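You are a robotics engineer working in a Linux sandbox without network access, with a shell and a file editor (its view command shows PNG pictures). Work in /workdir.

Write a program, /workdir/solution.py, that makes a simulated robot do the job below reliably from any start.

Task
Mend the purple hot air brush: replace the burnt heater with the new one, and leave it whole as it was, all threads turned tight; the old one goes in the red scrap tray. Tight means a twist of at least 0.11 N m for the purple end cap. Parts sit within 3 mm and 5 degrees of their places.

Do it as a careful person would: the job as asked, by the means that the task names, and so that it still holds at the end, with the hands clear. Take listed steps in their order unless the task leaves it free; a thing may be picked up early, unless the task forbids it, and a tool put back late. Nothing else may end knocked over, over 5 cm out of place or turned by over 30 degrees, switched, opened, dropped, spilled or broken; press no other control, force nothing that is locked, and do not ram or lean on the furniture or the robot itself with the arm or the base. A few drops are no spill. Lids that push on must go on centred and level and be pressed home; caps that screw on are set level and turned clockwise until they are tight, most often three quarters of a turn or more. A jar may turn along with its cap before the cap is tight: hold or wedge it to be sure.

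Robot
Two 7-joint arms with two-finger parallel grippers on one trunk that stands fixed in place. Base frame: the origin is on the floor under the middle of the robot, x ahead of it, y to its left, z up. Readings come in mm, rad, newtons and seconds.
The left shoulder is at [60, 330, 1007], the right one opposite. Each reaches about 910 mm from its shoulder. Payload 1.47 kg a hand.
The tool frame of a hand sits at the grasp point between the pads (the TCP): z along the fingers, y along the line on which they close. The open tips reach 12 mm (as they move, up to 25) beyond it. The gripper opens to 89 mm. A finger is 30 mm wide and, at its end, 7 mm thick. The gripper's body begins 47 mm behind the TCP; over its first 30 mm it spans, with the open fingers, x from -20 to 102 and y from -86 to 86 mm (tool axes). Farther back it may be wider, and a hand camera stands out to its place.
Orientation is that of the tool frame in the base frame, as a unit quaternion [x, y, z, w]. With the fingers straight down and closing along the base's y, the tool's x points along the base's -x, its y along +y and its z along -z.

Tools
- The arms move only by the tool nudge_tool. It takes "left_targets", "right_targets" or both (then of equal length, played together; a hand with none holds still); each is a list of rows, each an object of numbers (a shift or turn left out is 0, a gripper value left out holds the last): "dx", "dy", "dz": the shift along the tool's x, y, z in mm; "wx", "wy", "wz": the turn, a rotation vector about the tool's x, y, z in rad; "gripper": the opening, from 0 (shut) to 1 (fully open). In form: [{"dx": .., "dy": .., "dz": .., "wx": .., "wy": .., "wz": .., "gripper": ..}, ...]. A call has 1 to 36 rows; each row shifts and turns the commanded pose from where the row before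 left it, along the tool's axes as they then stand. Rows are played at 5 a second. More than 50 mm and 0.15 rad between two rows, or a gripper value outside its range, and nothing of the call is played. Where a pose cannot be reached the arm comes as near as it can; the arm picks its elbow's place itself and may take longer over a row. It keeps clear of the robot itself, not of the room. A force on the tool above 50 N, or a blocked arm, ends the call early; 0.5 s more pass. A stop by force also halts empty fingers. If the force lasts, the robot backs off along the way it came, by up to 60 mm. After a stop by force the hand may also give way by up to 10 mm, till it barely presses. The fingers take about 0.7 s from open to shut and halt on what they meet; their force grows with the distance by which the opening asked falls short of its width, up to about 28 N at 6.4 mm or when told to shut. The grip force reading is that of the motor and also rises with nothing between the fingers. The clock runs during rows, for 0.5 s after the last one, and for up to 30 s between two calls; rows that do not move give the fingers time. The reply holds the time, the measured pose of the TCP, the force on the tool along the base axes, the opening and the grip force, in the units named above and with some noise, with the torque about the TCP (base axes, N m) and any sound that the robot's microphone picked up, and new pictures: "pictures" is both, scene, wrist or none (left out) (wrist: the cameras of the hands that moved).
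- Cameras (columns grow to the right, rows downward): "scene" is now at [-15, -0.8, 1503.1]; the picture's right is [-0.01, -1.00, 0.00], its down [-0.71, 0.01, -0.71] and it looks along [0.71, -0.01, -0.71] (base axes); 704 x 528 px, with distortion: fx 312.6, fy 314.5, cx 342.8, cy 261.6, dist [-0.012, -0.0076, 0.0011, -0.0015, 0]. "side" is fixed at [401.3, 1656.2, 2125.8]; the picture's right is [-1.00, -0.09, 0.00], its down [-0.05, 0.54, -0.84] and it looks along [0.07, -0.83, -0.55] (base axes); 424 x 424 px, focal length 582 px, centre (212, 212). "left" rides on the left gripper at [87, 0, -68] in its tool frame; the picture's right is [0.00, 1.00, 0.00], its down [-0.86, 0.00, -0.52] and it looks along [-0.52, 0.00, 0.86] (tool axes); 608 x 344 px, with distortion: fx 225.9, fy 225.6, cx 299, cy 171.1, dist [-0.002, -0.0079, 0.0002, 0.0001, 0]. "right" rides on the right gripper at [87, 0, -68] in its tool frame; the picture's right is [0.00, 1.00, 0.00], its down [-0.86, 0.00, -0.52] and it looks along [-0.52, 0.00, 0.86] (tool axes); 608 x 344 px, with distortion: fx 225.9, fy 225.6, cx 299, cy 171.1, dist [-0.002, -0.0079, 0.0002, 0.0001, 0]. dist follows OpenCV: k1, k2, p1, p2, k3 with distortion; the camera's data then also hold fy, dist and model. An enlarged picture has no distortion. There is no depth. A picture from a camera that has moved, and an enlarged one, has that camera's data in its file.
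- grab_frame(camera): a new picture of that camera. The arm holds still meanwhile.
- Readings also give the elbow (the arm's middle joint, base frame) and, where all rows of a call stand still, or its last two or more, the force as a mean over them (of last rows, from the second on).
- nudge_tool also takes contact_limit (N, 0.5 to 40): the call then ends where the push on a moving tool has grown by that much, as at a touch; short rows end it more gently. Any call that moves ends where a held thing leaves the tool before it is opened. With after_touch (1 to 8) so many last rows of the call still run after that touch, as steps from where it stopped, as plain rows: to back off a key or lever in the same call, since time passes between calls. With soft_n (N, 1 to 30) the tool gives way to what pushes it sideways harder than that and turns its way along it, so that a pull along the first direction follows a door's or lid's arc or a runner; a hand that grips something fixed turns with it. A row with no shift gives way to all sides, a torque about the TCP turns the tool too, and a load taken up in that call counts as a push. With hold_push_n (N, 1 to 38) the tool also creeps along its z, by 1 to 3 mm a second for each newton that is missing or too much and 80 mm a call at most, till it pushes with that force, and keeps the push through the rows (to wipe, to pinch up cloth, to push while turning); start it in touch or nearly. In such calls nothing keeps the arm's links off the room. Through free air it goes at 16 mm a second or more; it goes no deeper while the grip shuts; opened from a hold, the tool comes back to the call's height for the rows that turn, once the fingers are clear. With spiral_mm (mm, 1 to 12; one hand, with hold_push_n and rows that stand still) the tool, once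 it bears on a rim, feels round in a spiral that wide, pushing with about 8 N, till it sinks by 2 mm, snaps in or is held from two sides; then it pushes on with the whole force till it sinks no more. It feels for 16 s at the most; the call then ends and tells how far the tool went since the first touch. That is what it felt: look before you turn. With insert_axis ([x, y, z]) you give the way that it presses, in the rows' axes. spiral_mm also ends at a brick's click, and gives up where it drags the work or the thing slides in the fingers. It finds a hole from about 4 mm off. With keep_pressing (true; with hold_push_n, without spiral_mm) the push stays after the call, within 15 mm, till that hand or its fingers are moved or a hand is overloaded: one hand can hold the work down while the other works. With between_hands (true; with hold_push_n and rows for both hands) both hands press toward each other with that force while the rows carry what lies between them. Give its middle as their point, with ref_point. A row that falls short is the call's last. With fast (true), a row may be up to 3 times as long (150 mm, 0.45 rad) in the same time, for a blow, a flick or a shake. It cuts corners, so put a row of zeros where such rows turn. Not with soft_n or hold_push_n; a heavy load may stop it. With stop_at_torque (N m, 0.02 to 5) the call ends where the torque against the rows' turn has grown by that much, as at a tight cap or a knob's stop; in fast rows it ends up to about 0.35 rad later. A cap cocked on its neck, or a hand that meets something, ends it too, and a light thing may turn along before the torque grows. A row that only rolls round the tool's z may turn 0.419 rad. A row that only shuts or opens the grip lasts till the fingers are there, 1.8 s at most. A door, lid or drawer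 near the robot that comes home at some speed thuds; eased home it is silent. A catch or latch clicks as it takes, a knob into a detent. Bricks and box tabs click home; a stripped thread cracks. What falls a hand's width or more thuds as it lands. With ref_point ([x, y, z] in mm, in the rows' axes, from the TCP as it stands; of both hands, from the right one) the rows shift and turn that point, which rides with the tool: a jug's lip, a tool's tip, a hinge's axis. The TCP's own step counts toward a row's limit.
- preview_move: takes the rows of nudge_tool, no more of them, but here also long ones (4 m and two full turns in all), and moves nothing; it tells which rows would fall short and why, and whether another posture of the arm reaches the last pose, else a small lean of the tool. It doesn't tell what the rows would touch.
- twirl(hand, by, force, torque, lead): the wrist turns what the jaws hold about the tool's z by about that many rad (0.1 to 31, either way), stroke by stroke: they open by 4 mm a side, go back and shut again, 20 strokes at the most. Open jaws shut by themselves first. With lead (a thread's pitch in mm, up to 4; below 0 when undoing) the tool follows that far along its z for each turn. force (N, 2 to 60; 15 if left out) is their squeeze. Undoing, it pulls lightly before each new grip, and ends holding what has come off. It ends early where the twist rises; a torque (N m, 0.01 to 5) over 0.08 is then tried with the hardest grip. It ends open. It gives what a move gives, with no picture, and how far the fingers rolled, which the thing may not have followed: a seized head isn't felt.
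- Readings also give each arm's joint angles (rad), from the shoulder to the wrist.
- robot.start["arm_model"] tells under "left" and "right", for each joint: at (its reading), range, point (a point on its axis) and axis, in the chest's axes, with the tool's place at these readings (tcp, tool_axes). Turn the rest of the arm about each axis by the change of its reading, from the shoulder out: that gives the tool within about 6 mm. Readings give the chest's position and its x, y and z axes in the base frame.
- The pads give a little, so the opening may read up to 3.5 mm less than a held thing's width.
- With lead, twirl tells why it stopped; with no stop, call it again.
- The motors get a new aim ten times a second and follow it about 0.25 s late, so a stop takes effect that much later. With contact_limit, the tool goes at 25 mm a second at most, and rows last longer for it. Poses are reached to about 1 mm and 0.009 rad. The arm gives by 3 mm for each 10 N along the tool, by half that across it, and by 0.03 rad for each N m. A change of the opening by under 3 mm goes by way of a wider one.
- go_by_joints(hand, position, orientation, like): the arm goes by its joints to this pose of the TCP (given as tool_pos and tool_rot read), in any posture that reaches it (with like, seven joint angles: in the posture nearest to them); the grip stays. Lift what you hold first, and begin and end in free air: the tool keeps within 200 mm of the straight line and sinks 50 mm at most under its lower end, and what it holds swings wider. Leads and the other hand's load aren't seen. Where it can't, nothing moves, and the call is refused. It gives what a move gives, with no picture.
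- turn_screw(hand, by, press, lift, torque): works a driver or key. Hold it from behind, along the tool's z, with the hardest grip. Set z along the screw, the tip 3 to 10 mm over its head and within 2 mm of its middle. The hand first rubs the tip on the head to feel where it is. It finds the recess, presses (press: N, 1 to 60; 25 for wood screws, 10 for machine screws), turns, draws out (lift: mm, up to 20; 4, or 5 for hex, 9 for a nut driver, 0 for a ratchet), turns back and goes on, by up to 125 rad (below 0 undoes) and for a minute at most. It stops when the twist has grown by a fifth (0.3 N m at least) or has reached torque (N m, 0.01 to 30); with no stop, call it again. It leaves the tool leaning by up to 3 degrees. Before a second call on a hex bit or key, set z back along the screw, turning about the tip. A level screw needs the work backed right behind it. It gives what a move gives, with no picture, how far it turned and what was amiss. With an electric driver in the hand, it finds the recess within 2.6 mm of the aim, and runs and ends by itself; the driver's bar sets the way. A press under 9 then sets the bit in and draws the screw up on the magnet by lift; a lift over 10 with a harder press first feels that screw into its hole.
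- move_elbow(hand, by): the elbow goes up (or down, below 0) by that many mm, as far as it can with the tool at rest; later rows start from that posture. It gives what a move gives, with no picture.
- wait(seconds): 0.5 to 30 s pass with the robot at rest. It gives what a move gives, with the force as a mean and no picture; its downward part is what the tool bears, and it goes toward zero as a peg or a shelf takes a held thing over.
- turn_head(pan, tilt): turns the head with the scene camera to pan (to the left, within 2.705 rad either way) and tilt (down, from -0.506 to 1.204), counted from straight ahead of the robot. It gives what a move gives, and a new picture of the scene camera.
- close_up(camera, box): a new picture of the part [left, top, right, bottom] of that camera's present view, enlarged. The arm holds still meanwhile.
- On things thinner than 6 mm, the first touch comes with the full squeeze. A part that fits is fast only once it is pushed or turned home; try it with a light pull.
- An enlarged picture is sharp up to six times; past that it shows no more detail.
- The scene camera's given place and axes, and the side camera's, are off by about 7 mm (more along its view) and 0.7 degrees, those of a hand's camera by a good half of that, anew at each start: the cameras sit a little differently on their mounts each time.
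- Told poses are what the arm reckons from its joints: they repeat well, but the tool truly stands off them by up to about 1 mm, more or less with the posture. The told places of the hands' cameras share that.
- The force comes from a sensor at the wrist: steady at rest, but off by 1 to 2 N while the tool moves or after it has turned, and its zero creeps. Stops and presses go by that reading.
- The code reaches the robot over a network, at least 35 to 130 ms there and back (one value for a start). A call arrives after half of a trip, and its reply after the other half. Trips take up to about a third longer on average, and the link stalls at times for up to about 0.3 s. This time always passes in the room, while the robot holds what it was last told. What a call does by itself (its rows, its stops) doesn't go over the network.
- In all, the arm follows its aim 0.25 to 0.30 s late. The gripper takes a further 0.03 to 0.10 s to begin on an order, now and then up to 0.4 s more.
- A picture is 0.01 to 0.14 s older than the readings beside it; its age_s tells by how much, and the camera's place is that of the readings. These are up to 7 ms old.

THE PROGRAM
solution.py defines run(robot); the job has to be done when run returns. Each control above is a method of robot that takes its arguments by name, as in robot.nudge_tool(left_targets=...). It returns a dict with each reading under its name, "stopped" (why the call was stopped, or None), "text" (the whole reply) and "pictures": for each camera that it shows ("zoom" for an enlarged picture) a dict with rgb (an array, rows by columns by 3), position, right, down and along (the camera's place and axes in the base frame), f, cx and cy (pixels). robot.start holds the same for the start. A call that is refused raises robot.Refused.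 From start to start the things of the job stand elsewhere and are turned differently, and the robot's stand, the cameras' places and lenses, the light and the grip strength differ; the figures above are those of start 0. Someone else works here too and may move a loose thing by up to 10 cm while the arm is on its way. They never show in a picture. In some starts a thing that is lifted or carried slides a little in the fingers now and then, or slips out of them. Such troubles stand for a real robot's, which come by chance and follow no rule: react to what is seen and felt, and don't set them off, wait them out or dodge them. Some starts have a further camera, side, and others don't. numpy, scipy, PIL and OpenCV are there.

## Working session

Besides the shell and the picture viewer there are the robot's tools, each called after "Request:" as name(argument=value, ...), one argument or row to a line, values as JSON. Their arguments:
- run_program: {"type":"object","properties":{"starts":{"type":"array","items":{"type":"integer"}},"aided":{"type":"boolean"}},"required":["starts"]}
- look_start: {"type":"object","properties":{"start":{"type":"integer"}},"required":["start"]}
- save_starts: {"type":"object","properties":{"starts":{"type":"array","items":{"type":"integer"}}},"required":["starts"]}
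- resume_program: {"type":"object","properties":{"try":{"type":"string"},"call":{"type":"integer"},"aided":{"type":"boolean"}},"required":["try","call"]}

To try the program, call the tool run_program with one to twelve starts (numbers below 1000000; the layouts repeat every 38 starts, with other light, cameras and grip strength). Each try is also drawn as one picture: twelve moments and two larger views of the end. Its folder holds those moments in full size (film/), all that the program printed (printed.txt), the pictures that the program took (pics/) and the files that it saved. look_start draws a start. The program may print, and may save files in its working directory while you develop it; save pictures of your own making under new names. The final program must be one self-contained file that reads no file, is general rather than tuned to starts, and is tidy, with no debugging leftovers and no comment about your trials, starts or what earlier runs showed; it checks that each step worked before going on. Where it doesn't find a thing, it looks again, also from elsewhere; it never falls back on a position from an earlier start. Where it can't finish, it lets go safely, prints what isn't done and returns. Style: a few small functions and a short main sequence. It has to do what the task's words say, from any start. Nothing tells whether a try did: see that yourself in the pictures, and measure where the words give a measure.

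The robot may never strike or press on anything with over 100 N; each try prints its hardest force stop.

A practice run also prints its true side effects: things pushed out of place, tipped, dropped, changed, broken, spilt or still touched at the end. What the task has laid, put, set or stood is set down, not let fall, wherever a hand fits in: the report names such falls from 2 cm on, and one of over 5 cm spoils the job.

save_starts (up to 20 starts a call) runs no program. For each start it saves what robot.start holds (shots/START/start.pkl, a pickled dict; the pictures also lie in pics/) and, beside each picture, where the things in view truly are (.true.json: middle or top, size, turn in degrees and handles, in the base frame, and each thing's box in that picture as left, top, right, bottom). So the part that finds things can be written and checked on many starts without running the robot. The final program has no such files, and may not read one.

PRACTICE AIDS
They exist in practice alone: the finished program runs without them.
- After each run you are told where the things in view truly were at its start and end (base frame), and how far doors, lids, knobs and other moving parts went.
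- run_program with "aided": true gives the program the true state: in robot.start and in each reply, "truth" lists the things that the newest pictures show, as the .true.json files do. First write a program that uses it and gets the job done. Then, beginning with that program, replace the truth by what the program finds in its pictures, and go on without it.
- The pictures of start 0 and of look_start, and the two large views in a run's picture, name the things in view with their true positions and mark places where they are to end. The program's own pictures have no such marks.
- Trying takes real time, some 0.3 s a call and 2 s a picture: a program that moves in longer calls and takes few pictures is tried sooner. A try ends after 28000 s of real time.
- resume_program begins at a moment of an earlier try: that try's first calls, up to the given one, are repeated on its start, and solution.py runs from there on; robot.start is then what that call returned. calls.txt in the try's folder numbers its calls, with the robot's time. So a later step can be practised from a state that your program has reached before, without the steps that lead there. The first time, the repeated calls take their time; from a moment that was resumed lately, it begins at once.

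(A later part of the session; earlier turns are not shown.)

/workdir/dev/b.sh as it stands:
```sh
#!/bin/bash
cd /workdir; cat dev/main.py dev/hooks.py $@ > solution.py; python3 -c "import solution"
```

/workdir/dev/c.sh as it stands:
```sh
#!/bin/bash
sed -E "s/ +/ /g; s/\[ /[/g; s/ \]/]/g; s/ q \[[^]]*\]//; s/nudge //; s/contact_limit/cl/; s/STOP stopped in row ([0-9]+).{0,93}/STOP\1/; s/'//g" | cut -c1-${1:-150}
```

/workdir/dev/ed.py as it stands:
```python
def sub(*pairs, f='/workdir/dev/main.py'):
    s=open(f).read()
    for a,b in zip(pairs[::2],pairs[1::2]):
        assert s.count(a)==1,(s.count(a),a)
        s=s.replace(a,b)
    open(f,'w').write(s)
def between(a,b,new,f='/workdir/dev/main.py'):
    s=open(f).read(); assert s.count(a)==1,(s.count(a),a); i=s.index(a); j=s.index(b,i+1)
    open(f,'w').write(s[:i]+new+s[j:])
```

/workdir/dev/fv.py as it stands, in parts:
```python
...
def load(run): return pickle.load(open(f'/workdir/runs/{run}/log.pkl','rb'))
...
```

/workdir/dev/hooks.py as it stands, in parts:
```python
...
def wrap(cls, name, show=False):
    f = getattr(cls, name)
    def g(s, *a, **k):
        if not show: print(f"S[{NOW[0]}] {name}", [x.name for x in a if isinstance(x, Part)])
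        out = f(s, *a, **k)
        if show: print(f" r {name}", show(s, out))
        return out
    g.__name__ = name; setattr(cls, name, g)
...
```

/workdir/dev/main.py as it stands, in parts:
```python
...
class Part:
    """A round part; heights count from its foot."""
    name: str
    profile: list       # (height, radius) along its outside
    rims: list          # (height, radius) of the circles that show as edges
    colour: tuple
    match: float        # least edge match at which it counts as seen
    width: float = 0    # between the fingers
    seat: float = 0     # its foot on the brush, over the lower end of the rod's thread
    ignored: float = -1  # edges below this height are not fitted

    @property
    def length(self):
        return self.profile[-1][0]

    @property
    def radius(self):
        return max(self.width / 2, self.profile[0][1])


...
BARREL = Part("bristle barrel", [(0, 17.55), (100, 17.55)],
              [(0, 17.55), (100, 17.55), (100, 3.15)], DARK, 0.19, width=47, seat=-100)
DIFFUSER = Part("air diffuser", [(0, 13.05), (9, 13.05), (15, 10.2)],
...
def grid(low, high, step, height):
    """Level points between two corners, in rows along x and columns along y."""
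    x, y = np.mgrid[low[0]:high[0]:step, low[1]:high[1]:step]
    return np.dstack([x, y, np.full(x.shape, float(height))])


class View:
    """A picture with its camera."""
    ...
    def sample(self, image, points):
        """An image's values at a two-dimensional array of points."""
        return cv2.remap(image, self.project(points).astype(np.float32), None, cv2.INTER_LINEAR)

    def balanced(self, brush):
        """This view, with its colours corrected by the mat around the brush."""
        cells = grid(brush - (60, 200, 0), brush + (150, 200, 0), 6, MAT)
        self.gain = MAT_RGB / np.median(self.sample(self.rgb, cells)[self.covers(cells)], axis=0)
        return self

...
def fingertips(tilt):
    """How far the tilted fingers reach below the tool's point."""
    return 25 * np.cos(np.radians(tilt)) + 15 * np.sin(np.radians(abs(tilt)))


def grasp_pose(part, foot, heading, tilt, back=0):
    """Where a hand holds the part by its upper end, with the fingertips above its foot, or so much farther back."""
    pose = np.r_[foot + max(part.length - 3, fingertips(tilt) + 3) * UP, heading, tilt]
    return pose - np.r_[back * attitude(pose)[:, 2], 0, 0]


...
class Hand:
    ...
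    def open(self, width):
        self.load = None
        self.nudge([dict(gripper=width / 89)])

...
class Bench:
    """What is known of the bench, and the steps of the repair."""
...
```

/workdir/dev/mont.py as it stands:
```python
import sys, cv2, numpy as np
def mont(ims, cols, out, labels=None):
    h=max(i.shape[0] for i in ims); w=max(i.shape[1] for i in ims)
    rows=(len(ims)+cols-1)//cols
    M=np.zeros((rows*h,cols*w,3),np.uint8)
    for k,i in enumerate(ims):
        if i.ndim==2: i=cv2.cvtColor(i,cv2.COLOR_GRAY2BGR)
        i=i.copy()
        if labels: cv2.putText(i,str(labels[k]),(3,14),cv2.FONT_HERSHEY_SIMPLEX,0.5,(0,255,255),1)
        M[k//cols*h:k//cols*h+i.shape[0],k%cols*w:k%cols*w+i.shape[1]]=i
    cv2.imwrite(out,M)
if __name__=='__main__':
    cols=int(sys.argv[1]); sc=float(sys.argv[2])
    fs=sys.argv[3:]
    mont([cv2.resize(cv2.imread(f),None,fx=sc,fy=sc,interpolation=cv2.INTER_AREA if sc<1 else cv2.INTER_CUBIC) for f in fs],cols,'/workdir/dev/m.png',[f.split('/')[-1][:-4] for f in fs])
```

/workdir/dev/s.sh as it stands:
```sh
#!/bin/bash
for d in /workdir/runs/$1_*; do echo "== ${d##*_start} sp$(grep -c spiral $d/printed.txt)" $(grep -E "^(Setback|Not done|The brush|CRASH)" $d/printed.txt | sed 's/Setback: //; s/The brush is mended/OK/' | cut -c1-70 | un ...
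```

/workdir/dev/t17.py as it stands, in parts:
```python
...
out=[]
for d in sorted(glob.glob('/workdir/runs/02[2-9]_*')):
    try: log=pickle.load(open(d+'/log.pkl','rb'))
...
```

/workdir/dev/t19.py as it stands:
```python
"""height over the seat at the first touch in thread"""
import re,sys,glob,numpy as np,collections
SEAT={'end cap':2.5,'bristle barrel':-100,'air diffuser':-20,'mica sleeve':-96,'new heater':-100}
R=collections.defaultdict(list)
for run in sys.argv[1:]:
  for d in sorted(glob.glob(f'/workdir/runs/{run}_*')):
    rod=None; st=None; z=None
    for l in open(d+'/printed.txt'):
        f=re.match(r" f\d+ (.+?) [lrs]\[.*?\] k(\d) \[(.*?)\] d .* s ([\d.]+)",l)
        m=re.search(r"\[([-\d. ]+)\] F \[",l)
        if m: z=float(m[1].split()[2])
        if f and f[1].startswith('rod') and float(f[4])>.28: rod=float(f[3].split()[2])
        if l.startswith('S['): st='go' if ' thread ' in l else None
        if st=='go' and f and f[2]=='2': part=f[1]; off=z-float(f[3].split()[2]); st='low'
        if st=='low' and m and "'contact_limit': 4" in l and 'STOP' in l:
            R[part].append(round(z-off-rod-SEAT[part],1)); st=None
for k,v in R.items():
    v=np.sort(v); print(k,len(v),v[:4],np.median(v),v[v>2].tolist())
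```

Request:
run_program(
  starts=[266,268,270,272,275,276,277,278,279,281,283,285],
)

```text
start 266: the program ran to its end; ended at 742 s after 412 calls; force stops 0; side effects: none; picture: runs/030_start266/film.png
truly, at the start (base frame, mm): bristle barrel middle [570.0, 90.0, 924.0], turned -90.0 degrees; new heater middle [644.0, 48.0, 800.0], turned 112.0 degrees; purple end cap middle [570.0, 90.0, 987.0], turned -90.0 degrees; scrap top [675.0, -130.0, 766.0], turned -90.0 degrees; purple brush handle middle [569.0, 90.0, 872.0], turned -90.0 degrees
truly, at the end (base frame, mm): bristle barrel middle [569.0, 90.0, 931.0], turned -89.0 degrees; new heater middle [570.0, 90.0, 919.0], turned 7.0 degrees; purple end cap middle [570.0, 90.0, 993.0], turned 17.0 degrees; burnt heater middle [676.0, -129.0, 804.0], turned 165.0 degrees; scrap top [675.0, -130.0, 766.0], turned -90.0 degrees
The brush is mended.

start 268: the program ran to its end; ended at 785 s after 435 calls; force stops 0; side effects: none; picture: runs/030_start268/film.png
truly, at the start (base frame, mm): bristle barrel middle [620.0, 90.0, 924.0], turned -90.0 degrees; new heater middle [570.0, 8.0, 800.0], turned -144.0 degrees; purple end cap middle [620.0, 90.0, 987.0], turned -90.0 degrees; scrap top [671.0, -98.0, 766.0], turned -7.0 degrees; purple brush handle middle [619.0, 90.0, 872.0], turned -90.0 degrees
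truly, at the end (base frame, mm): bristle barrel middle [620.0, 89.0, 931.0], turned -84.0 degrees; new heater middle [620.0, 89.0, 919.0], turned -140.0 degrees; purple end cap middle [620.0, 89.0, 993.0], turned 25.0 degrees; burnt heater middle [671.0, -102.0, 804.0], turned -164.0 degrees; scrap top [671.0, -98.0, 766.0], turned -7.0 degrees; brush leaflet middle [655.0, -496.0, 883.0], turned -85.0 degrees
Setback: the air diffuser slipped out of the fingers.
The brush is mended.

start 270: the program ran to its end; ended at 763 s after 419 calls; force stops 0; side effects: none; picture: runs/030_start270/film.png
truly, at the start (base frame, mm): bristle barrel middle [620.0, 140.0, 924.0], turned -90.0 degrees; new heater middle [588.0, -36.0, 800.0], turned -5.0 degrees; purple end cap middle [620.0, 140.0, 987.0], turned -90.0 degrees; scrap top [725.0, -80.0, 766.0], turned -90.0 degrees
truly, at the end (base frame, mm): bristle barrel middle [619.0, 139.0, 931.0], turned -91.0 degrees; new heater middle [620.0, 139.0, 919.0], turned -6.0 degrees; purple end cap middle [620.0, 139.0, 993.0], turned 20.0 degrees; burnt heater middle [727.0, -82.0, 804.0], turned 175.0 degrees; scrap top [725.0, -80.0, 766.0], turned -90.0 degrees; brush leaflet middle [661.0, -460.0, 883.0], turned -80.0 degrees
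The brush is mended.

start 272: the program ran to its end; ended at 812 s after 437 calls; force stops 0; side effects: none; picture: runs/030_start272/film.png
truly, at the start (base frame, mm): bristle barrel middle [570.0, 40.0, 924.0], turned -90.0 degrees; new heater middle [595.0, -29.0, 800.0], turned -136.0 degrees; purple end cap middle [570.0, 40.0, 987.0], turned -90.0 degrees; scrap top [580.0, -184.0, 766.0], turned 160.0 degrees; purple brush handle middle [569.0, 40.0, 872.0], turned -90.0 degrees; red scrap tray middle [580.0, -184.0, 777.0], turned 160.0 degrees
truly, at the end (base frame, mm): bristle barrel middle [570.0, 39.0, 931.0], turned -89.0 degrees; new heater middle [570.0, 39.0, 919.0], turned 144.0 degrees; purple end cap middle [570.0, 39.0, 993.0], turned 23.0 degrees; burnt heater middle [584.0, -186.0, 804.0], turned -170.0 degrees; scrap top [580.0, -184.0, 766.0], turned 160.0 degrees; brush leaflet middle [636.0, -503.0, 883.0], turned -87.0 degrees
Setback: the bristle barrel slipped out of the fingers.
The brush is mended.

start 275: the program ran to its end; ended at 745 s after 409 calls; force stops 0; side effects: none; picture: runs/030_start275/film.png
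truly, at the start (base frame, mm): bristle barrel middle [570.0, 140.0, 924.0], turned -90.0 degrees; new heater middle [579.0, -75.0, 800.0], turned -23.0 degrees; purple end cap middle [570.0, 140.0, 987.0], turned -90.0 degrees; scrap top [675.0, -80.0, 766.0], turned -90.0 degrees; purple brush handle middle [569.0, 140.0, 872.0], turned -90.0 degrees
truly, at the end (base frame, mm): bristle barrel middle [570.0, 139.0, 931.0], turned -90.0 degrees; new heater middle [570.0, 139.0, 919.0], turned -23.0 degrees; purple end cap middle [570.0, 138.0, 993.0], turned 20.0 degrees; burnt heater middle [675.0, -82.0, 804.0], turned 170.0 degrees; scrap top [675.0, -80.0, 766.0], turned -90.0 degrees; brush leaflet middle [656.0, -392.0, 883.0], turned -92.0 degrees
The brush is mended.

start 276: the program ran to its end; ended at 877 s after 490 calls; force stops 0; side effects: none; picture: runs/030_start276/film.png
truly, at the start (base frame, mm): bristle barrel middle [520.0, 90.0, 924.0], turned -90.0 degrees; new heater middle [363.0, -8.0, 759.0], turned -73.0 degrees; purple end cap middle [520.0, 90.0, 987.0], turned -90.0 degrees; scrap top [625.0, -130.0, 766.0], turned -90.0 degrees; purple brush handle middle [519.0, 90.0, 872.0], turned -90.0 degrees
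truly, at the end (base frame, mm): bristle barrel middle [519.0, 91.0, 930.0], turned -90.0 degrees; new heater middle [520.0, 90.0, 919.0], turned 169.0 degrees; purple end cap middle [519.0, 90.0, 993.0], turned 15.0 degrees; burnt heater middle [629.0, -138.0, 804.0], turned 165.0 degrees; scrap top [625.0, -130.0, 766.0], turned -90.0 degrees; brush leaflet middle [618.0, -470.0, 883.0], turned -103.0 degrees
Setback: the end cap is not where it should be.
The brush is mended.

start 277: the program ran to its end; ended at 759 s after 412 calls; force stops 0; side effects: none; picture: runs/030_start277/film.png
truly, at the start (base frame, mm): bristle barrel middle [670.0, 190.0, 924.0], turned -90.0 degrees; new heater middle [667.0, 258.0, 800.0], turned -45.0 degrees; purple end cap middle [670.0, 190.0, 987.0], turned -90.0 degrees; scrap top [775.0, -30.0, 766.0], turned -90.0 degrees
truly, at the end (base frame, mm): bristle barrel middle [669.0, 189.0, 931.0], turned -91.0 degrees; new heater middle [670.0, 190.0, 919.0], turned -11.0 degrees; purple end cap middle [670.0, 190.0, 993.0], turned 25.0 degrees; burnt heater middle [782.0, -32.0, 804.0], turned -170.0 degrees; scrap top [775.0, -30.0, 766.0], turned -90.0 degrees
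The brush is mended.

start 278: the program ran to its end; ended at 731 s after 405 calls; force stops 0; side effects: none; picture: runs/030_start278/film.png
truly, at the start (base frame, mm): bristle barrel middle [620.0, 190.0, 924.0], turned -90.0 degrees; new heater middle [546.0, -1.0, 800.0], turned 136.0 degrees; purple end cap middle [620.0, 190.0, 987.0], turned -90.0 degrees; scrap top [665.0, 10.0, 766.0], turned -140.0 degrees
truly, at the end (base frame, mm): bristle barrel middle [617.0, 189.0, 931.0], turned -91.0 degrees; new heater middle [618.0, 189.0, 919.0], turned 135.0 degrees; purple end cap middle [618.0, 188.0, 993.0], turned 29.0 degrees; burnt heater middle [667.0, 10.0, 804.0], turned -90.0 degrees; scrap top [665.0, 10.0, 766.0], turned -140.0 degrees
The brush is mended.

start 279: the program ran to its end; ended at 925 s after 483 calls; force stops 0; side effects: none; picture: runs/030_start279/film.png
truly, at the start (base frame, mm): bristle barrel middle [670.0, 90.0, 924.0], turned -90.0 degrees; new heater middle [717.0, 37.0, 800.0], turned -121.0 degrees; purple end cap middle [670.0, 90.0, 987.0], turned -90.0 degrees; scrap top [687.0, -125.0, 766.0], turned 131.0 degrees
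truly, at the end (base frame, mm): bristle barrel middle [668.0, 88.0, 931.0], turned -83.0 degrees; new heater middle [669.0, 89.0, 919.0], turned 163.0 degrees; purple end cap middle [669.0, 88.0, 994.0], turned 27.0 degrees; burnt heater middle [682.0, -128.0, 804.0], turned -155.0 degrees; scrap top [687.0, -125.0, 766.0], turned 131.0 degrees
Setback: the bristle barrel does not go onto the rod.
The brush is mended.

start 281: the program ran to its end; ended at 945 s after 517 calls; force stops 0; side effects: none; picture: runs/030_start281/film.png
truly, at the start (base frame, mm): bristle barrel middle [670.0, 140.0, 924.0], turned -90.0 degrees; new heater middle [597.0, 107.0, 800.0], turned 95.0 degrees; purple end cap middle [670.0, 140.0, 987.0], turned -90.0 degrees; scrap top [726.0, -54.0, 766.0], turned 159.0 degrees
truly, at the end (base frame, mm): bristle barrel middle [669.0, 140.0, 931.0], turned -176.0 degrees; new heater middle [670.0, 141.0, 919.0], turned 94.0 degrees; purple end cap middle [670.0, 141.0, 994.0], turned 26.0 degrees; burnt heater middle [725.0, -54.0, 804.0], turned -160.0 degrees; scrap top [726.0, -54.0, 766.0], turned 159.0 degrees
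Setback: the air diffuser is not where it should be.
Setback: the bristle barrel slipped out of the fingers.
The brush is mended.

start 283: the program ran to its end; ended at 757 s after 409 calls; force stops 0; side effects: none; picture: runs/030_start283/film.png
truly, at the start (base frame, mm): bristle barrel middle [620.0, 140.0, 924.0], turned -90.0 degrees; new heater middle [676.0, 143.0, 800.0], turned -58.0 degrees; purple end cap middle [620.0, 140.0, 987.0], turned -90.0 degrees; scrap top [623.0, -61.0, 766.0], turned -79.0 degrees; purple brush handle middle [619.0, 140.0, 872.0], turned -90.0 degrees
truly, at the end (base frame, mm): bristle barrel middle [620.0, 143.0, 931.0], turned -92.0 degrees; new heater middle [620.0, 142.0, 919.0], turned -114.0 degrees; purple end cap middle [620.0, 143.0, 993.0], turned 23.0 degrees; burnt heater middle [623.0, -61.0, 804.0], turned 165.0 degrees; scrap top [623.0, -61.0, 766.0], turned -79.0 degrees
The brush is mended.

start 285: the program ran to its end; ended at 738 s after 411 calls; force stops 0; side effects: none; picture: runs/030_start285/film.png
truly, at the start (base frame, mm): bristle barrel middle [620.0, 140.0, 924.0], turned -90.0 degrees; new heater middle [680.0, 79.0, 800.0], turned -32.0 degrees; purple end cap middle [620.0, 140.0, 987.0], turned -90.0 degrees; scrap top [725.0, -80.0, 766.0], turned -90.0 degrees
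truly, at the end (base frame, mm): bristle barrel middle [619.0, 140.0, 931.0], turned -91.0 degrees; new heater middle [619.0, 140.0, 919.0], turned -118.0 degrees; purple end cap middle [619.0, 140.0, 993.0], turned 26.0 degrees; burnt heater middle [727.0, -82.0, 804.0], turned 175.0 degrees; scrap top [725.0, -80.0, 766.0], turned -90.0 degrees; brush leaflet middle [671.0, -457.0, 883.0], turned -100.0 degrees
The brush is mended.
```

```bash
cd /workdir && dev/s.sh 030; tail -22 runs/030_start266/calls.txt | cut -c1-200
```

```text
== 266 sp0 OK.|
== 268 sp0 the air diffuser slipped out of the fingers.|OK.|
== 270 sp0 OK.|
== 272 sp0 the bristle barrel slipped out of the fingers.|OK.|
== 275 sp0 OK.|
== 276 sp0 the end cap is not where it should be.|OK.|
== 277 sp0 OK.|
== 278 sp0 OK.|
== 279 sp0 the bristle barrel does not go onto the rod.|OK.|
== 281 sp0 the air diffuser is not where it should be.|the bristle barrel slipped out of the fingers.|OK.|
== 283 sp0 OK.|
== 285 sp0 OK.|
391 716.9 s nudge_tool
392 718.3 s nudge_tool
393 719.2 s nudge_tool
394 721.0 s nudge_tool
395 721.9 s nudge_tool
396 722.7 s nudge_tool
397 722.7 s close_up
398 726.2 s nudge_tool
399 727.4 s nudge_tool
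400 728.3 s nudge_tool
401 729.3 s nudge_tool
402 730.5 s nudge_tool
403 731.3 s nudge_tool
404 732.0 s nudge_tool
405 732.8 s nudge_tool
406 733.6 s nudge_tool
407 734.4 s nudge_tool
408 735.3 s nudge_tool
409 736.5 s nudge_tool
410 739.5 s nudge_tool
411 740.9 s go_by_joints
412 741.6 s nudge_tool
```

```bash
cd /workdir && python3 - <<'E'
import sys; sys.path.insert(0,'dev')
from ed import *
sub('''    seat: float = 0 ''','''    depth: float = 3    # of the tool's point under its top, when it is held
    seat: float = 0 ''','width=47, seat','width=47, depth=20, seat','max(part.length - 3, fingertips(tilt) + 3)','max(part.length - part.depth, fingertips(tilt) + 3)')
E
cat > dev/x7.py <<'E'

_survey = Bench.survey
def survey(s):
    _survey(s)
    if np.linalg.norm(s.rod[:2] - (670, 90)) < 10: BARREL.depth = 3
Bench.survey = survey
wrap(Hand, 'wring', lambda s, o: o)
E
dev/b.sh dev/x7.py
```

```text
(no output)
```

Request:
run_program(
  starts=[279,272,281,247,268,114,205,190,154,200,267,269],
  aided=true,
)

```text
start 279: the program ran to its end; ended at 789 s after 419 calls; force stops 0; side effects: none; picture: runs/031_start279/film.png
truly, at the start (base frame, mm): bristle barrel middle [670.0, 90.0, 924.0], turned -90.0 degrees; new heater middle [717.0, 37.0, 800.0], turned -121.0 degrees; purple end cap middle [670.0, 90.0, 987.0], turned -90.0 degrees; scrap top [687.0, -125.0, 766.0], turned 131.0 degrees
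truly, at the end (base frame, mm): bristle barrel middle [670.0, 92.0, 931.0], turned -86.0 degrees; new heater middle [670.0, 91.0, 919.0], turned 161.0 degrees; purple end cap middle [670.0, 92.0, 993.0], turned 21.0 degrees; burnt heater middle [682.0, -126.0, 804.0], turned -156.0 degrees; scrap top [687.0, -125.0, 766.0], turned 131.0 degrees

start 272: the program ran to its end; ended at 776 s after 412 calls; force stops 0; side effects: none; picture: runs/031_start272/film.png
truly, at the start (base frame, mm): bristle barrel middle [570.0, 40.0, 924.0], turned -90.0 degrees; new heater middle [595.0, -29.0, 800.0], turned -136.0 degrees; purple end cap middle [570.0, 40.0, 987.0], turned -90.0 degrees; scrap top [580.0, -184.0, 766.0], turned 160.0 degrees; purple brush handle middle [569.0, 40.0, 872.0], turned -90.0 degrees; red scrap tray middle [580.0, -184.0, 777.0], turned 160.0 degrees
truly, at the end (base frame, mm): bristle barrel middle [571.0, 41.0, 931.0], turned -91.0 degrees; new heater middle [571.0, 40.0, 919.0], turned 145.0 degrees; purple end cap middle [571.0, 40.0, 993.0], turned 24.0 degrees; burnt heater middle [585.0, -189.0, 804.0], turned -170.0 degrees; scrap top [580.0, -184.0, 766.0], turned 160.0 degrees; brush leaflet middle [636.0, -503.0, 883.0], turned -87.0 degrees

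start 281: the program ran to its end; ended at 794 s after 431 calls; force stops 0; side effects: none; picture: runs/031_start281/film.png
truly, at the start (base frame, mm): bristle barrel middle [670.0, 140.0, 924.0], turned -90.0 degrees; new heater middle [597.0, 107.0, 800.0], turned 95.0 degrees; purple end cap middle [670.0, 140.0, 987.0], turned -90.0 degrees; scrap top [726.0, -54.0, 766.0], turned 159.0 degrees
truly, at the end (base frame, mm): bristle barrel middle [666.0, 139.0, 931.0], turned -82.0 degrees; new heater middle [667.0, 139.0, 919.0], turned 92.0 degrees; purple end cap middle [666.0, 138.0, 994.0], turned 25.0 degrees; burnt heater middle [724.0, -53.0, 804.0], turned -164.0 degrees; scrap top [725.0, -54.0, 766.0], turned 159.0 degrees

start 247: the program ran to its end; ended at 800 s after 434 calls; force stops 0; side effects: none; picture: runs/031_start247/film.png
truly, at the start (base frame, mm): bristle barrel middle [620.0, 140.0, 924.0], turned -90.0 degrees; new heater middle [680.0, 79.0, 800.0], turned -32.0 degrees; purple end cap middle [620.0, 140.0, 987.0], turned -90.0 degrees; scrap top [725.0, -80.0, 766.0], turned -90.0 degrees
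truly, at the end (base frame, mm): bristle barrel middle [621.0, 143.0, 931.0], turned -84.0 degrees; new heater middle [620.0, 142.0, 919.0], turned -118.0 degrees; purple end cap middle [621.0, 143.0, 993.0], turned 22.0 degrees; burnt heater middle [729.0, -86.0, 804.0], turned 166.0 degrees; scrap top [725.0, -80.0, 766.0], turned -90.0 degrees; brush leaflet middle [671.0, -458.0, 883.0], turned -100.0 degrees

start 268: the program ran to its end; ended at 816 s after 444 calls; force stops 0; side effects: none; picture: runs/031_start268/film.png
truly, at the start (base frame, mm): bristle barrel middle [620.0, 90.0, 924.0], turned -90.0 degrees; new heater middle [570.0, 8.0, 800.0], turned -144.0 degrees; purple end cap middle [620.0, 90.0, 987.0], turned -90.0 degrees; scrap top [671.0, -98.0, 766.0], turned -7.0 degrees; purple brush handle middle [619.0, 90.0, 872.0], turned -90.0 degrees
truly, at the end (base frame, mm): bristle barrel middle [621.0, 89.0, 931.0], turned -87.0 degrees; new heater middle [620.0, 90.0, 919.0], turned -144.0 degrees; purple end cap middle [620.0, 89.0, 993.0], turned 22.0 degrees; burnt heater middle [671.0, -103.0, 804.0], turned -160.0 degrees; scrap top [671.0, -98.0, 766.0], turned -7.0 degrees; brush leaflet middle [655.0, -496.0, 883.0], turned -85.0 degrees

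start 114: the program ran to its end; ended at 753 s after 410 calls; force stops 0; side effects: none; picture: runs/031_start114/film.png
truly, at the start (base frame, mm): bristle barrel middle [570.0, 90.0, 924.0], turned -90.0 degrees; new heater middle [644.0, 48.0, 800.0], turned 112.0 degrees; purple end cap middle [570.0, 90.0, 987.0], turned -90.0 degrees; scrap top [675.0, -130.0, 766.0], turned -90.0 degrees; purple brush handle middle [569.0, 90.0, 872.0], turned -90.0 degrees
truly, at the end (base frame, mm): bristle barrel middle [572.0, 89.0, 931.0], turned -86.0 degrees; new heater middle [571.0, 90.0, 919.0], turned 7.0 degrees; purple end cap middle [572.0, 90.0, 993.0], turned 21.0 degrees; burnt heater middle [672.0, -132.0, 804.0], turned 165.0 degrees; scrap top [675.0, -130.0, 766.0], turned -90.0 degrees

start 205: the program ran to its end; ended at 1091 s after 628 calls; force stops 0; side effects: none; picture: runs/031_start205/film.png
truly, at the start (base frame, mm): bristle barrel middle [670.0, 140.0, 924.0], turned -90.0 degrees; new heater middle [597.0, 107.0, 800.0], turned 95.0 degrees; purple end cap middle [670.0, 140.0, 987.0], turned -90.0 degrees; scrap top [726.0, -54.0, 766.0], turned 159.0 degrees
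truly, at the end (base frame, mm): mica sleeve middle [669.0, 141.0, 922.0], turned -85.0 degrees; air diffuser middle [560.0, 84.0, 763.0], turned -106.0 degrees; bristle barrel middle [709.0, 373.0, 812.0], turned -90.0 degrees; new heater middle [670.0, 140.0, 918.0], turned 94.0 degrees; purple end cap middle [627.0, 333.0, 774.0], turned 45.0 degrees; burnt heater middle [722.0, -55.0, 804.0], turned -165.0 degrees; scrap top [726.0, -54.0, 766.0], turned 159.0 degrees

start 190: the program ran to its end; ended at 906 s after 487 calls; force stops 0; side effects: none; picture: runs/031_start190/film.png
truly, at the start (base frame, mm): bristle barrel middle [570.0, 90.0, 924.0], turned -90.0 degrees; new heater middle [644.0, 48.0, 800.0], turned 112.0 degrees; purple end cap middle [570.0, 90.0, 987.0], turned -90.0 degrees; scrap top [675.0, -130.0, 766.0], turned -90.0 degrees; purple brush handle middle [569.0, 90.0, 872.0], turned -90.0 degrees
truly, at the end (base frame, mm): bristle barrel middle [569.0, 89.0, 931.0], turned -90.0 degrees; new heater middle [570.0, 90.0, 919.0], turned 2.0 degrees; purple end cap middle [569.0, 90.0, 993.0], turned 23.0 degrees; burnt heater middle [685.0, -130.0, 804.0], turned 163.0 degrees; scrap top [675.0, -130.0, 766.0], turned -90.0 degrees

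start 154: the program ran to its end; ended at 753 s after 415 calls; force stops 0; side effects: none; picture: runs/031_start154/film.png
truly, at the start (base frame, mm): bristle barrel middle [620.0, 90.0, 924.0], turned -90.0 degrees; new heater middle [570.0, 8.0, 800.0], turned -144.0 degrees; purple end cap middle [620.0, 90.0, 987.0], turned -90.0 degrees; scrap top [671.0, -98.0, 766.0], turned -7.0 degrees
truly, at the end (base frame, mm): bristle barrel middle [617.0, 90.0, 931.0], turned -90.0 degrees; new heater middle [618.0, 90.0, 919.0], turned -144.0 degrees; purple end cap middle [617.0, 90.0, 993.0], turned 26.0 degrees; burnt heater middle [672.0, -98.0, 804.0], turned -174.0 degrees; scrap top [671.0, -98.0, 766.0], turned -7.0 degrees; brush leaflet middle [655.0, -496.0, 883.0], turned -85.0 degrees

start 200: the program ran to its end; ended at 850 s after 458 calls; force stops 0; side effects: none; picture: runs/031_start200/film.png
truly, at the start (base frame, mm): bristle barrel middle [520.0, 90.0, 924.0], turned -90.0 degrees; new heater middle [363.0, -8.0, 759.0], turned -73.0 degrees; purple end cap middle [520.0, 90.0, 987.0], turned -90.0 degrees; scrap top [625.0, -130.0, 766.0], turned -90.0 degrees; purple brush handle middle [519.0, 90.0, 872.0], turned -90.0 degrees
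truly, at the end (base frame, mm): bristle barrel middle [520.0, 90.0, 931.0], turned -89.0 degrees; new heater middle [520.0, 90.0, 919.0], turned 168.0 degrees; purple end cap middle [520.0, 90.0, 993.0], turned 21.0 degrees; burnt heater middle [625.0, -134.0, 804.0], turned 175.0 degrees; scrap top [625.0, -130.0, 766.0], turned -90.0 degrees; brush leaflet middle [618.0, -470.0, 883.0], turned -103.0 degrees

start 267: the program ran to its end; ended at 783 s after 412 calls; force stops 0; side effects: none; picture: runs/031_start267/film.png
truly, at the start (base frame, mm): bristle barrel middle [620.0, 140.0, 924.0], turned -90.0 degrees; new heater middle [557.0, 11.0, 800.0], turned 168.0 degrees; purple end cap middle [620.0, 140.0, 987.0], turned -90.0 degrees; scrap top [725.0, -80.0, 766.0], turned -90.0 degrees
truly, at the end (base frame, mm): bristle barrel middle [619.0, 140.0, 931.0], turned -91.0 degrees; new heater middle [620.0, 140.0, 919.0], turned 166.0 degrees; purple end cap middle [620.0, 141.0, 993.0], turned 22.0 degrees; burnt heater middle [720.0, -83.0, 804.0], turned 170.0 degrees; scrap top [725.0, -80.0, 766.0], turned -90.0 degrees; brush leaflet middle [665.0, -446.0, 883.0], turned -71.0 degrees

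start 269: the program ran to its end; ended at 515 s after 366 calls; force stops 0; side effects: none; picture: runs/031_start269/film.png
truly, at the start (base frame, mm): bristle barrel middle [620.0, 40.0, 924.0], turned -90.0 degrees; new heater middle [604.0, -32.0, 800.0], turned -106.0 degrees; purple end cap middle [620.0, 40.0, 987.0], turned -90.0 degrees; scrap top [725.0, -180.0, 766.0], turned -90.0 degrees
truly, at the end (base frame, mm): bristle barrel middle [620.0, 39.0, 927.0], turned -90.0 degrees; new heater middle [604.0, -32.0, 800.0], turned -106.0 degrees; purple end cap middle [635.0, 206.0, 774.0], turned 94.0 degrees; scrap top [725.0, -180.0, 766.0], turned -90.0 degrees
```

```bash
cd /workdir && dev/s.sh 031; python3 dev/t19.py 031
```

```text
== 114 sp0 OK.|
== 154 sp0 OK.|
== 190 sp0 the air diffuser is not where it should be.|the air diffuser does not lie where it seemed to.|OK.|
== 200 sp0 OK.|
== 205 sp0 the air diffuser slipped out of the fingers.|7 the air diffuser does not lie where it seemed to.|Not done: put on the air diffuser; put on the bristle barrel; put on t|
== 247 sp0 the end cap slipped out of the fingers.|OK.|
== 267 sp0 OK.|
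== 268 sp0 the bristle barrel slipped out of the fingers.|OK.|
== 269 sp0 the end cap slipped out of the fingers.|the left hand was stopped on its way.|6 the end cap is nowhere in sight.|Not done: take off the end cap; take off the bristle barrel; take off |
== 272 sp0 OK.|
== 279 sp0 the air diffuser slipped out of the fingers.|OK.|
== 281 sp1 OK.|
new heater 11 [0.3 0.5 0.6 0.8] 1.2 [4.4]
mica sleeve 11 [0.6 0.7 0.7 1.1] 1.2 [2.2, 4.2]
air diffuser 10 [0.1 0.3 0.4 0.8] 0.9 []
bristle barrel 10 [0.1 0.5 0.6 0.8] 0.95 [5.0, 5.1]
end cap 10 [0.1 0.2 0.3 0.4] 0.45 []
```

```bash
cd /workdir && grep -B4 -A32 -m1 "slipped" runs/031_start269/printed.txt | dev/c.sh 130 | grep -v "go_by\|n1 "; echo;  grep -B3 -A60 -m1 "slipped" runs/031_start205/printed.txt | dev/c.sh 130 | grep -v "go_by\|n1 " | head -24
```

```text
S[132.9] set_down []
 m[133.9] l n2 [619.8 39.6 1034.3 108. -0.] F [-0.3 -0.3 0.] Tz 0.01 w 34.5 
 m[139.1] l n13 [572.8 134.5 1001.8 17. -0.2] F [0.3 -0.6 0.5] Tz 0.01 w 34.5 
 m[141.1] l n7 [575.7 266.8 897.4 -27.9 0.1] F [0.2 0. 0.4] Tz 0.01 w 0.0 [heard: thud]
Setback: the end cap slipped out of the fingers.
 m[141.8] l n10 [575.2 267.5 898.1 -27.5 0.] F [0.3 0.6 0.3] Tz 0.0 w 0.0 STOP1
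Setback: the left hand was stopped on its way.
 m[144.4] l n10 [320.9 430.5 1119.4 -0.3 10.2] F [0. -0.3 0.2] Tz 0.02 w 0.0 
S[146.1] take_off [end cap]
 r free_spot (array([574.3, 267.5, 762.]), [725.0, -180.0, 766.0])
S[146.1] search [end cap]
 m[150.0] l n8 [499.8 189.8 1053.3 2.1 34.8] F [-0.6 0.2 0.2] Tz -0.02 w 80.0 
 f18 end cap l[25] k2 [638.9 203.8 762.] d [0.7 0.4 0.] lean 0.0 s 0.24 err [3.9 -2.2 0.5] tilt 180 yaw 94.0
 f19 end cap l[26] k2 [638.9 204.1 762.] d [-5.4 -1.4 0.] lean 0.0 s 0.24 err [3.9 -1.9 0.5] tilt 180 yaw 94.0
 m[152.8] l n5 [440. 39.4 1052.6 2.3 35.] F [0. 0.1 0.] Tz 0.0 w 80.0 
 f20 end cap l[28] k2 [638.2 205.2 762.] d [-0.1 -0.2 0.] lean 0.0 s 0.30 err [3.2 -0.8 0.5] tilt 180 yaw 94.0
 f21 end cap l[29] k2 [638.2 204.8 762.] d [-6. 1.4 0.] lean 0.0 s 0.30 err [3.2 -1.2 0.5] tilt 180 yaw 94.0
 m[156.4] l n4 [499. -79.1 1052.8 -3. 35.1] F [-0.5 -0.3 -0.2] Tz 0.02 w 80.0 
 f22 end cap l[31] k2 [638.1 205.6 762.] d [-0.2 0.1 0.] lean 0.0 s 0.31 err [3.1 -0.4 0.5] tilt 180 yaw 94.0
 f23 end cap l[32] k2 [638. 205.6 762.] d [-6.2 2.1 0.] lean 0.0 s 0.30 err [3. -0.4 0.5] tilt 180 yaw 94.0
 m[162.7] l n14 [620.6 38.3 1047.1 -87.7 -0.2] F [-0.6 -0.2 0.3] Tz 0.0 w 80.0 
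 m[167.0] l n18 [620. 38.5 1045.9 32.7 -0.] F [-0.2 0. 0.1] Tz 0.0 w 80.0 
 f24 rods thread l[33, 34] k3 [619.6 37.9 976.2] d [-0.6 -1.6 0.2] lean 0.0 s 0.67 
 f25 end cap l[33, 34] k3 [619.6 36.9 973.5] d [-0.1 -1. -11.2] lean 0.0 s 0.14 err [-15.4 -169.1 212.] tilt 180 yaw 94.0
S[167.0] search [end cap]
 m[170.9] l n7 [501. 186.3 1056.1 2.1 35.] F [-0.3 -0.2 0.4] Tz 0.02 w 80.0 
 f26 end cap l[36] k4 [626.1 200.8 777.] d [-2.2 -0.7 -2.] lean 2.5 s 0.15 err [3.3 -2.3 3.] tilt 180 yaw 94.0
 f27 end cap l[36] k4 [649.7 207.3 776.7] d [-2.6 -1. -2.3] lean 0.7 s 0.15 err [2.8 -2.3 2.7] tilt 180 yaw 94.0

 m[541.1] l n7 [717.9 284.5 896.9 -32.2 -0.1] F [-0.3 0.1 -0.5] Tz 0.0 w 25.3 
 m[544.4] l n5 [637.3 212.8 1015.2 -7.2 -0.3] F [-0.2 0.2 0.] Tz 0.0 w 13.1 
 m[545.1] l n3 [637.5 211.5 1016.2 -7.5 -0.2] F [-0.2 -0.5 -0.3] Tz 0.0 w 0.0 STOP1d: thud]
Setback: the air diffuser slipped out of the fingers.
 m[548.5] l n10 [319.8 429.2 1120.9 0.2 9.8] F [-0.3 0.4 0.] Tz -0.01 w 0.0 
S[551.1] put_on [air diffuser]
S[551.1] search [air diffuser]
 m[554.8] l n7 [549.9 290. 1059.3 -4.9 35.2] F [-0.4 0.3 0.5] Tz -0.03 w 79.7 
 f53 air diffuser l[65] k2 [782.1 271.5 762.] d [2.1 0. 0.] lean 0.0 s 0.27 
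 f54 air diffuser l[66] k2 [648. 272. 762.] d [-1.9 -1.5 0.] lean 0.0 s 0.14 
 f55 air diffuser l[67] k2 [647.9 271.5 762.] d [-0.1 2. 0.] lean 0.0 s 0.14 
 f56 air diffuser l[68] k2 [558.7 94.3 762.] d [-7.3 -5.2 0.] lean 0.0 s 0.16 err [-1.3 10.3 6.5] tilt 90 yaw -106.0
 f57 air diffuser l[68] k2 [566.6 92.8 750.] d [1.1 -1. 0.] lean 0.0 s 0.17 err [6.6 8.8 -5.5] tilt 90 yaw -106.0
 m[558.5] l n5 [488.7 140.5 1058.8 -3.9 35.2] F [-0.6 0.1 0.2] Tz -0.01 w 79.7 
 f58 air diffuser l[70] k2 [557.3 87.3 762.] d [1.3 -0.2 0.] lean 0.0 s 0.15 err [-2.7 3.3 6.5] tilt 90 yaw -106.0
 f59 air diffuser l[70] k2 [559.5 85.4 750.] d [2.5 -0.5 0.] lean 0.0 s 0.17 err [-0.5 1.4 -5.5] tilt 90 yaw -106.0
 f60 air diffuser l[71] k2 [782.9 274.4 762.] d [1. 0.9 0.] lean 0.0 s 0.23 
 f61 air diffuser l[72] k2 [556.3 88.2 762.] d [2.4 2.7 0.] lean 0.0 s 0.15 err [-3.7 4.2 6.5] tilt 90 yaw -106.0
 f62 air diffuser l[72] k2 [559.5 85.3 750.] d [4.6 1.4 0.] lean 0.0 s 0.16 err [-0.5 1.3 -5.5] tilt 90 yaw -106.0
 f63 air diffuser l[73] k2 [647.5 272.9 762.] d [-4.5 1.4 0.] lean 0.0 s 0.18 
 m[562.8] l n4 [549.8 20.4 1058.8 -2.3 35.3] F [-0.4 0.5 0.4] Tz -0.05 w 79.7 
 f64 air diffuser l[75] k2 [559.9 81.6 762.] d [2. -3.9 0.] lean 0.0 s 0.19 err [-0.1 -2.4 6.5] tilt 90 yaw -106.0
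 f65 air diffuser l[75] k2 [559.1 83.3 750.] d [1.9 -4.2 0.] lean 0.0 s 0.20 err [-0.9 -0.7 -5.5] tilt 90 yaw -106.0
 f66 air diffuser l[76] k2 [559.9 81.6 762.] d [1.9 -5.9 0.] lean 0.0 s 0.19 err [-0.1 -2.4 6.5] tilt 90 yaw -106.0
```

```bash
cd /workdir && grep -A140 -m1 "slipped" runs/031_start205/printed.txt | grep "k4" | head -20 | dev/c.sh 130; grep -h "tilt 1[0-9][0-9]" runs/02[2368]*/printed.txt runs/031*/printed.txt | grep -c diffuser; grep -B2 -m1 "does not lie" runs/031_start190/printed.txt | dev/c.sh; grep -A28 -m1 "not where" runs/031_start190/printed.txt | grep "^ f" | dev/c.sh 110 | head -14
```

```text
 f70 air diffuser l[80] k4 [570.3 305.6 754.4] d [6.4 6.1 -20.6] lean 0.1 s 0.38 
 f71 air diffuser l[80] k4 [585.2 287.5 761.6] d [6.3 -12. -13.4] lean 0.3 s 0.22 
 f72 air diffuser l[81] k4 [570.3 324.3 757.2] d [6.4 14.7 -17.8] lean 7.8 s 0.38 
 f73 air diffuser l[81] k4 [585.3 324.2 747.2] d [6.5 12.6 -27.8] lean 8.1 s 0.22 
 f74 air diffuser l[82] k4 [570.5 -78.5 759.5] d [4.5 -2. -15.5] lean 0.0 s 0.45 
 f75 air diffuser l[82] k4 [585.3 -85.6 789.5] d [4.4 -9.1 14.5] lean 0.4 s 0.30 
 f76 air diffuser l[83] k4 [570.3 313.2 751.8] d [6.3 1.7 -23.2] lean 8.0 s 0.38 
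 f77 air diffuser l[83] k4 [585.3 299.3 752.8] d [6.5 -10.1 -22.2] lean 8.0 s 0.22 
 f78 air diffuser r[86, 87] k4 [571.1 -93.3 774.2] d [0.6 -14.8 14.7] lean 0.3 s 0.24 
 f79 air diffuser r[86, 87] k4 [595.2 -89.4 755.1] d [9.7 -10.9 -4.3] lean 0.3 s 0.32 
 f96 air diffuser l[103] k4 [562.5 -69. 761.8] d [-1.5 -2.5 -13.2] lean 20.3 s 0.13 
 f97 air diffuser l[103] k4 [586.1 -75.6 761.3] d [7.7 -13.3 -13.7] lean 17.0 s 0.13 
 f98 air diffuser l[104] k4 [563.5 472.4 781.6] d [-0.5 4.9 6.6] lean 8.4 s 0.40 
 f99 air diffuser l[104] k4 [554. 479.8 783.1] d [5. 13.4 8.1] lean 7.6 s 0.28 
 f100 air diffuser l[105] k4 [581.2 -88.6 773.3] d [1.3 -16.1 -1.7] lean 22.2 s 0.16 
 f101 air diffuser l[105] k4 [563. -82.8 759.2] d [-2.9 -5.2 -15.8] lean 18.5 s 0.14 
 f102 air diffuser l[106] k4 [559.4 -90.6 784.1] d [-2.6 -8.1 9.1] lean 17.7 s 0.13 
 f103 air diffuser l[106] k4 [580.5 -92.7 778.5] d [4.1 -14.3 3.5] lean 18.0 s 0.15 
 f104 air diffuser l[109, 110] k4 [564.5 488.1 767.6] d [1. 15.7 -14.] lean 7.3 s 0.18 
 f105 air diffuser l[109, 110] k4 [541.9 487.5 777.4] d [-6.6 14. -4.2] lean 1.1 s 0.21 
0
 f75 air diffuser l[85, 86] k4 [471.1 182.9 748.9] d [0.6 -6.9 -6.4] lean 0.1 s 0.23 
 f76 air diffuser l[85, 86] k4 [495.4 176.7 752.5] d [9.9 -13.1 -2.8] lean 0.1 s 0.22 
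Setback: the air diffuser does not lie where it seemed to.
 f53 air diffuser l[65] k2 [682.6 220. 762.] d [2.3 -1.8 0.] lean 0.0 s 0.26 err [33.6 -68. 0.5] tilt 0 yaw -7
 f54 air diffuser l[66] k2 [548.7 221.1 762.] d [0.4 3.4 0.] lean 0.0 s 0.13 
 f55 air diffuser l[67] k2 [648.6 288.7 762.] d [-1.7 -1.1 0.] lean 0.0 s 0.32 err [-0.4 0.7 0.5] tilt 0 yaw -
 f56 air diffuser l[68] k2 [598.8 402.6 762.] d [-1.5 4.9 0.] lean 0.0 s 0.08 
 f57 air diffuser l[68] k2 [604.6 408.6 750.] d [0.9 6. 0.] lean 0.0 s 0.07 
 f58 air diffuser l[70] k2 [683.5 222.5 762.] d [1.2 0.8 0.] lean 0.0 s 0.22 err [34.5 -65.5 0.5] tilt 0 yaw -
 f59 air diffuser l[71] k2 [681.7 221.6 762.] d [5.4 1.8 0.] lean 0.0 s 0.20 err [32.7 -66.4 0.5] tilt 0 yaw -
 f60 air diffuser l[72] k2 [465.4 356.5 762.] d [-0.9 -5.2 0.] lean 0.0 s 0.07 
 f61 air diffuser l[72] k2 [467.1 367.9 750.] d [-0.5 -2. 0.] lean 0.0 s 0.07 
 f62 air diffuser l[73] k2 [547.8 221.1 762.] d [-6.5 -0.7 0.] lean 0.0 s 0.18 
 f63 air diffuser l[75] k2 [466.2 355.1 762.] d [-2.1 -6.7 0.] lean 0.0 s 0.09 
 f64 air diffuser l[75] k2 [466. 367. 750.] d [-1.8 -6.7 0.] lean 0.0 s 0.10 
```

```bash
cd /workdir && python3 dev/fv.py 440 3 031_start205:p69,p70,p75,p68 031_start190:p64,p67 031_start269:p25,p28,p31
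```

```text
(no output)
```

View /workdir/dev/m.png

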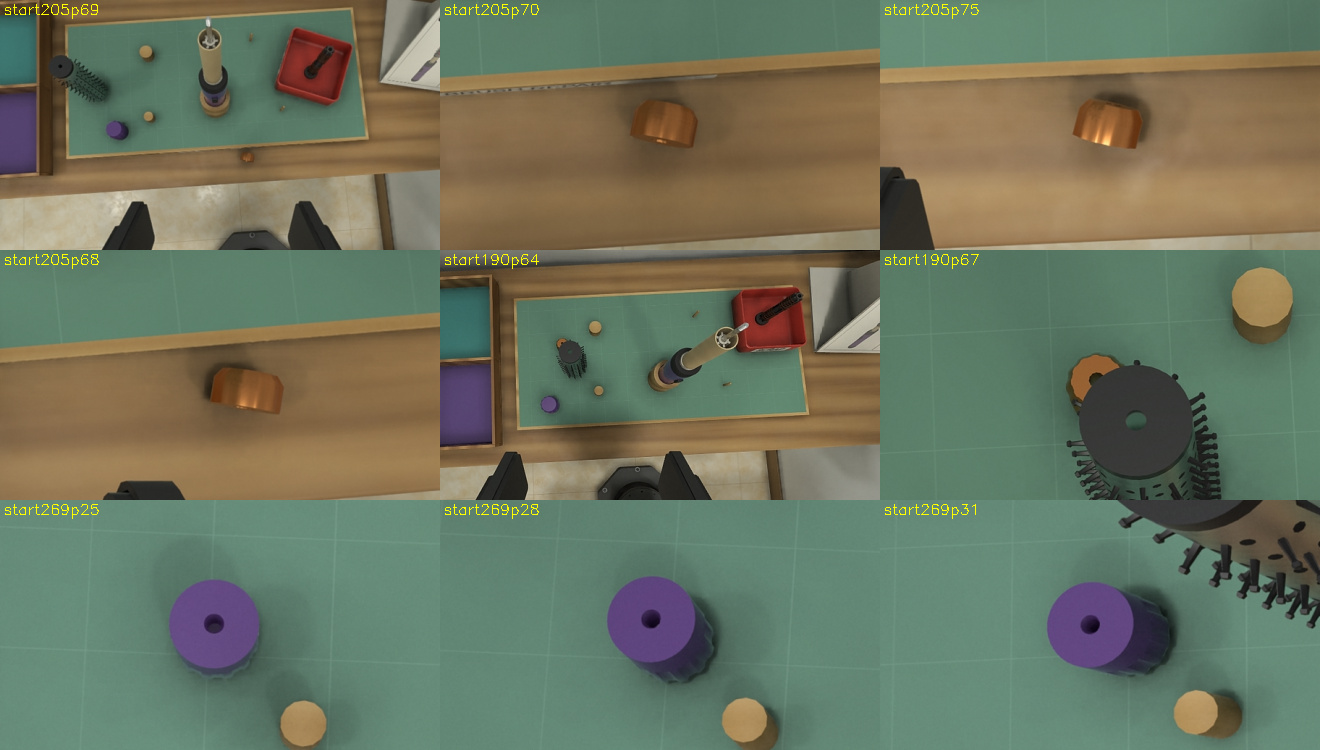

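```bash
cd /workdir && sed -i "s/glob.glob('\/workdir\/runs\/02\[2-9\]_\*')/glob.glob('\/workdir\/runs\/02[2-8]_*')+glob.glob('\/workdir\/runs\/03[1-9]_*')/" dev/t17.py && python3 dev/t17.py | head -1 && python3 - <<'E'
import sys,pickle; sys.path.insert(0,'/workdir/dev')
from main import *
np.set_printoptions(precision=2,suppress=True,linewidth=200)
W=pickle.load(open('/workdir/dev/wide.pkl','rb'))
D=[];WD=[];R=[]
for o in W:
    if o['name']!='air diffuser': continue
    v=View(dict(o['pic'],rgb=cv2.imdecode(o['pic']['rgb'],1)),o['cal']).balanced(o['rod'])
    hsv = cv2.cvtColor(np.float32(cv2.blur(v.rgb, (3, 3)) / 255 * v.gain), cv2.COLOR_RGB2HSV)
    c=np.array(o['truth']['centre']); g=grid(c-7,c+8,2,c[2])
    d=np.median(v.sample(hsv,g).reshape(-1,3),0)
    r=o['rod']; w=np.median(v.sample(hsv,grid(r+(-140,-200,0),r+(-100,200,0),4,750)).reshape(-1,3),0)
    if o['truth']['tilt']>30: print('lying',d,w)
    if 0<d[0]<50: D.append(d); WD.append(w)
print('diffuser',np.percentile(D,[0,5,50,95,100],axis=0).T); print('wood',np.percentile(WD,[0,5,50,95,100],axis=0).T)
print(np.percentile(np.array(D)-WD,[0,5,50,95,100],axis=0).T)
E
```

```text
Counter({('purple end cap', False): 175, ('new heater', False): 159, ('bristle barrel', False): 135, ('air diffuser', False): 121, ('mica sleeve', False): 106, ('new heater', True): 69, ('bristle barrel', True): 51, ('mica sleeve', True): 25, ('air diffuser', True): 3, ('purple end cap', True): 3})
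lying [26.97  0.63  0.51] [31.57  0.45  0.52]
lying [27.13  0.64  0.46] [32.58  0.42  0.53]
lying [27.37  0.63  0.49] [32.89  0.39  0.53]
diffuser [[26.41 26.9  28.08 32.32 44.72]
 [ 0.06  0.59  0.62  0.64  0.66]
 [ 0.21  0.39  0.48  0.58  0.61]]
wood [[30.75 31.28 32.75 36.46 42.89]
 [ 0.33  0.37  0.42  0.45  0.46]
 [ 0.5   0.52  0.55  0.57  0.58]]
[[-8.04 -6.1  -4.81 -2.86 12.89]
 [-0.39  0.15  0.2   0.24  0.29]
 [-0.32 -0.16 -0.07  0.05  0.1 ]]
```

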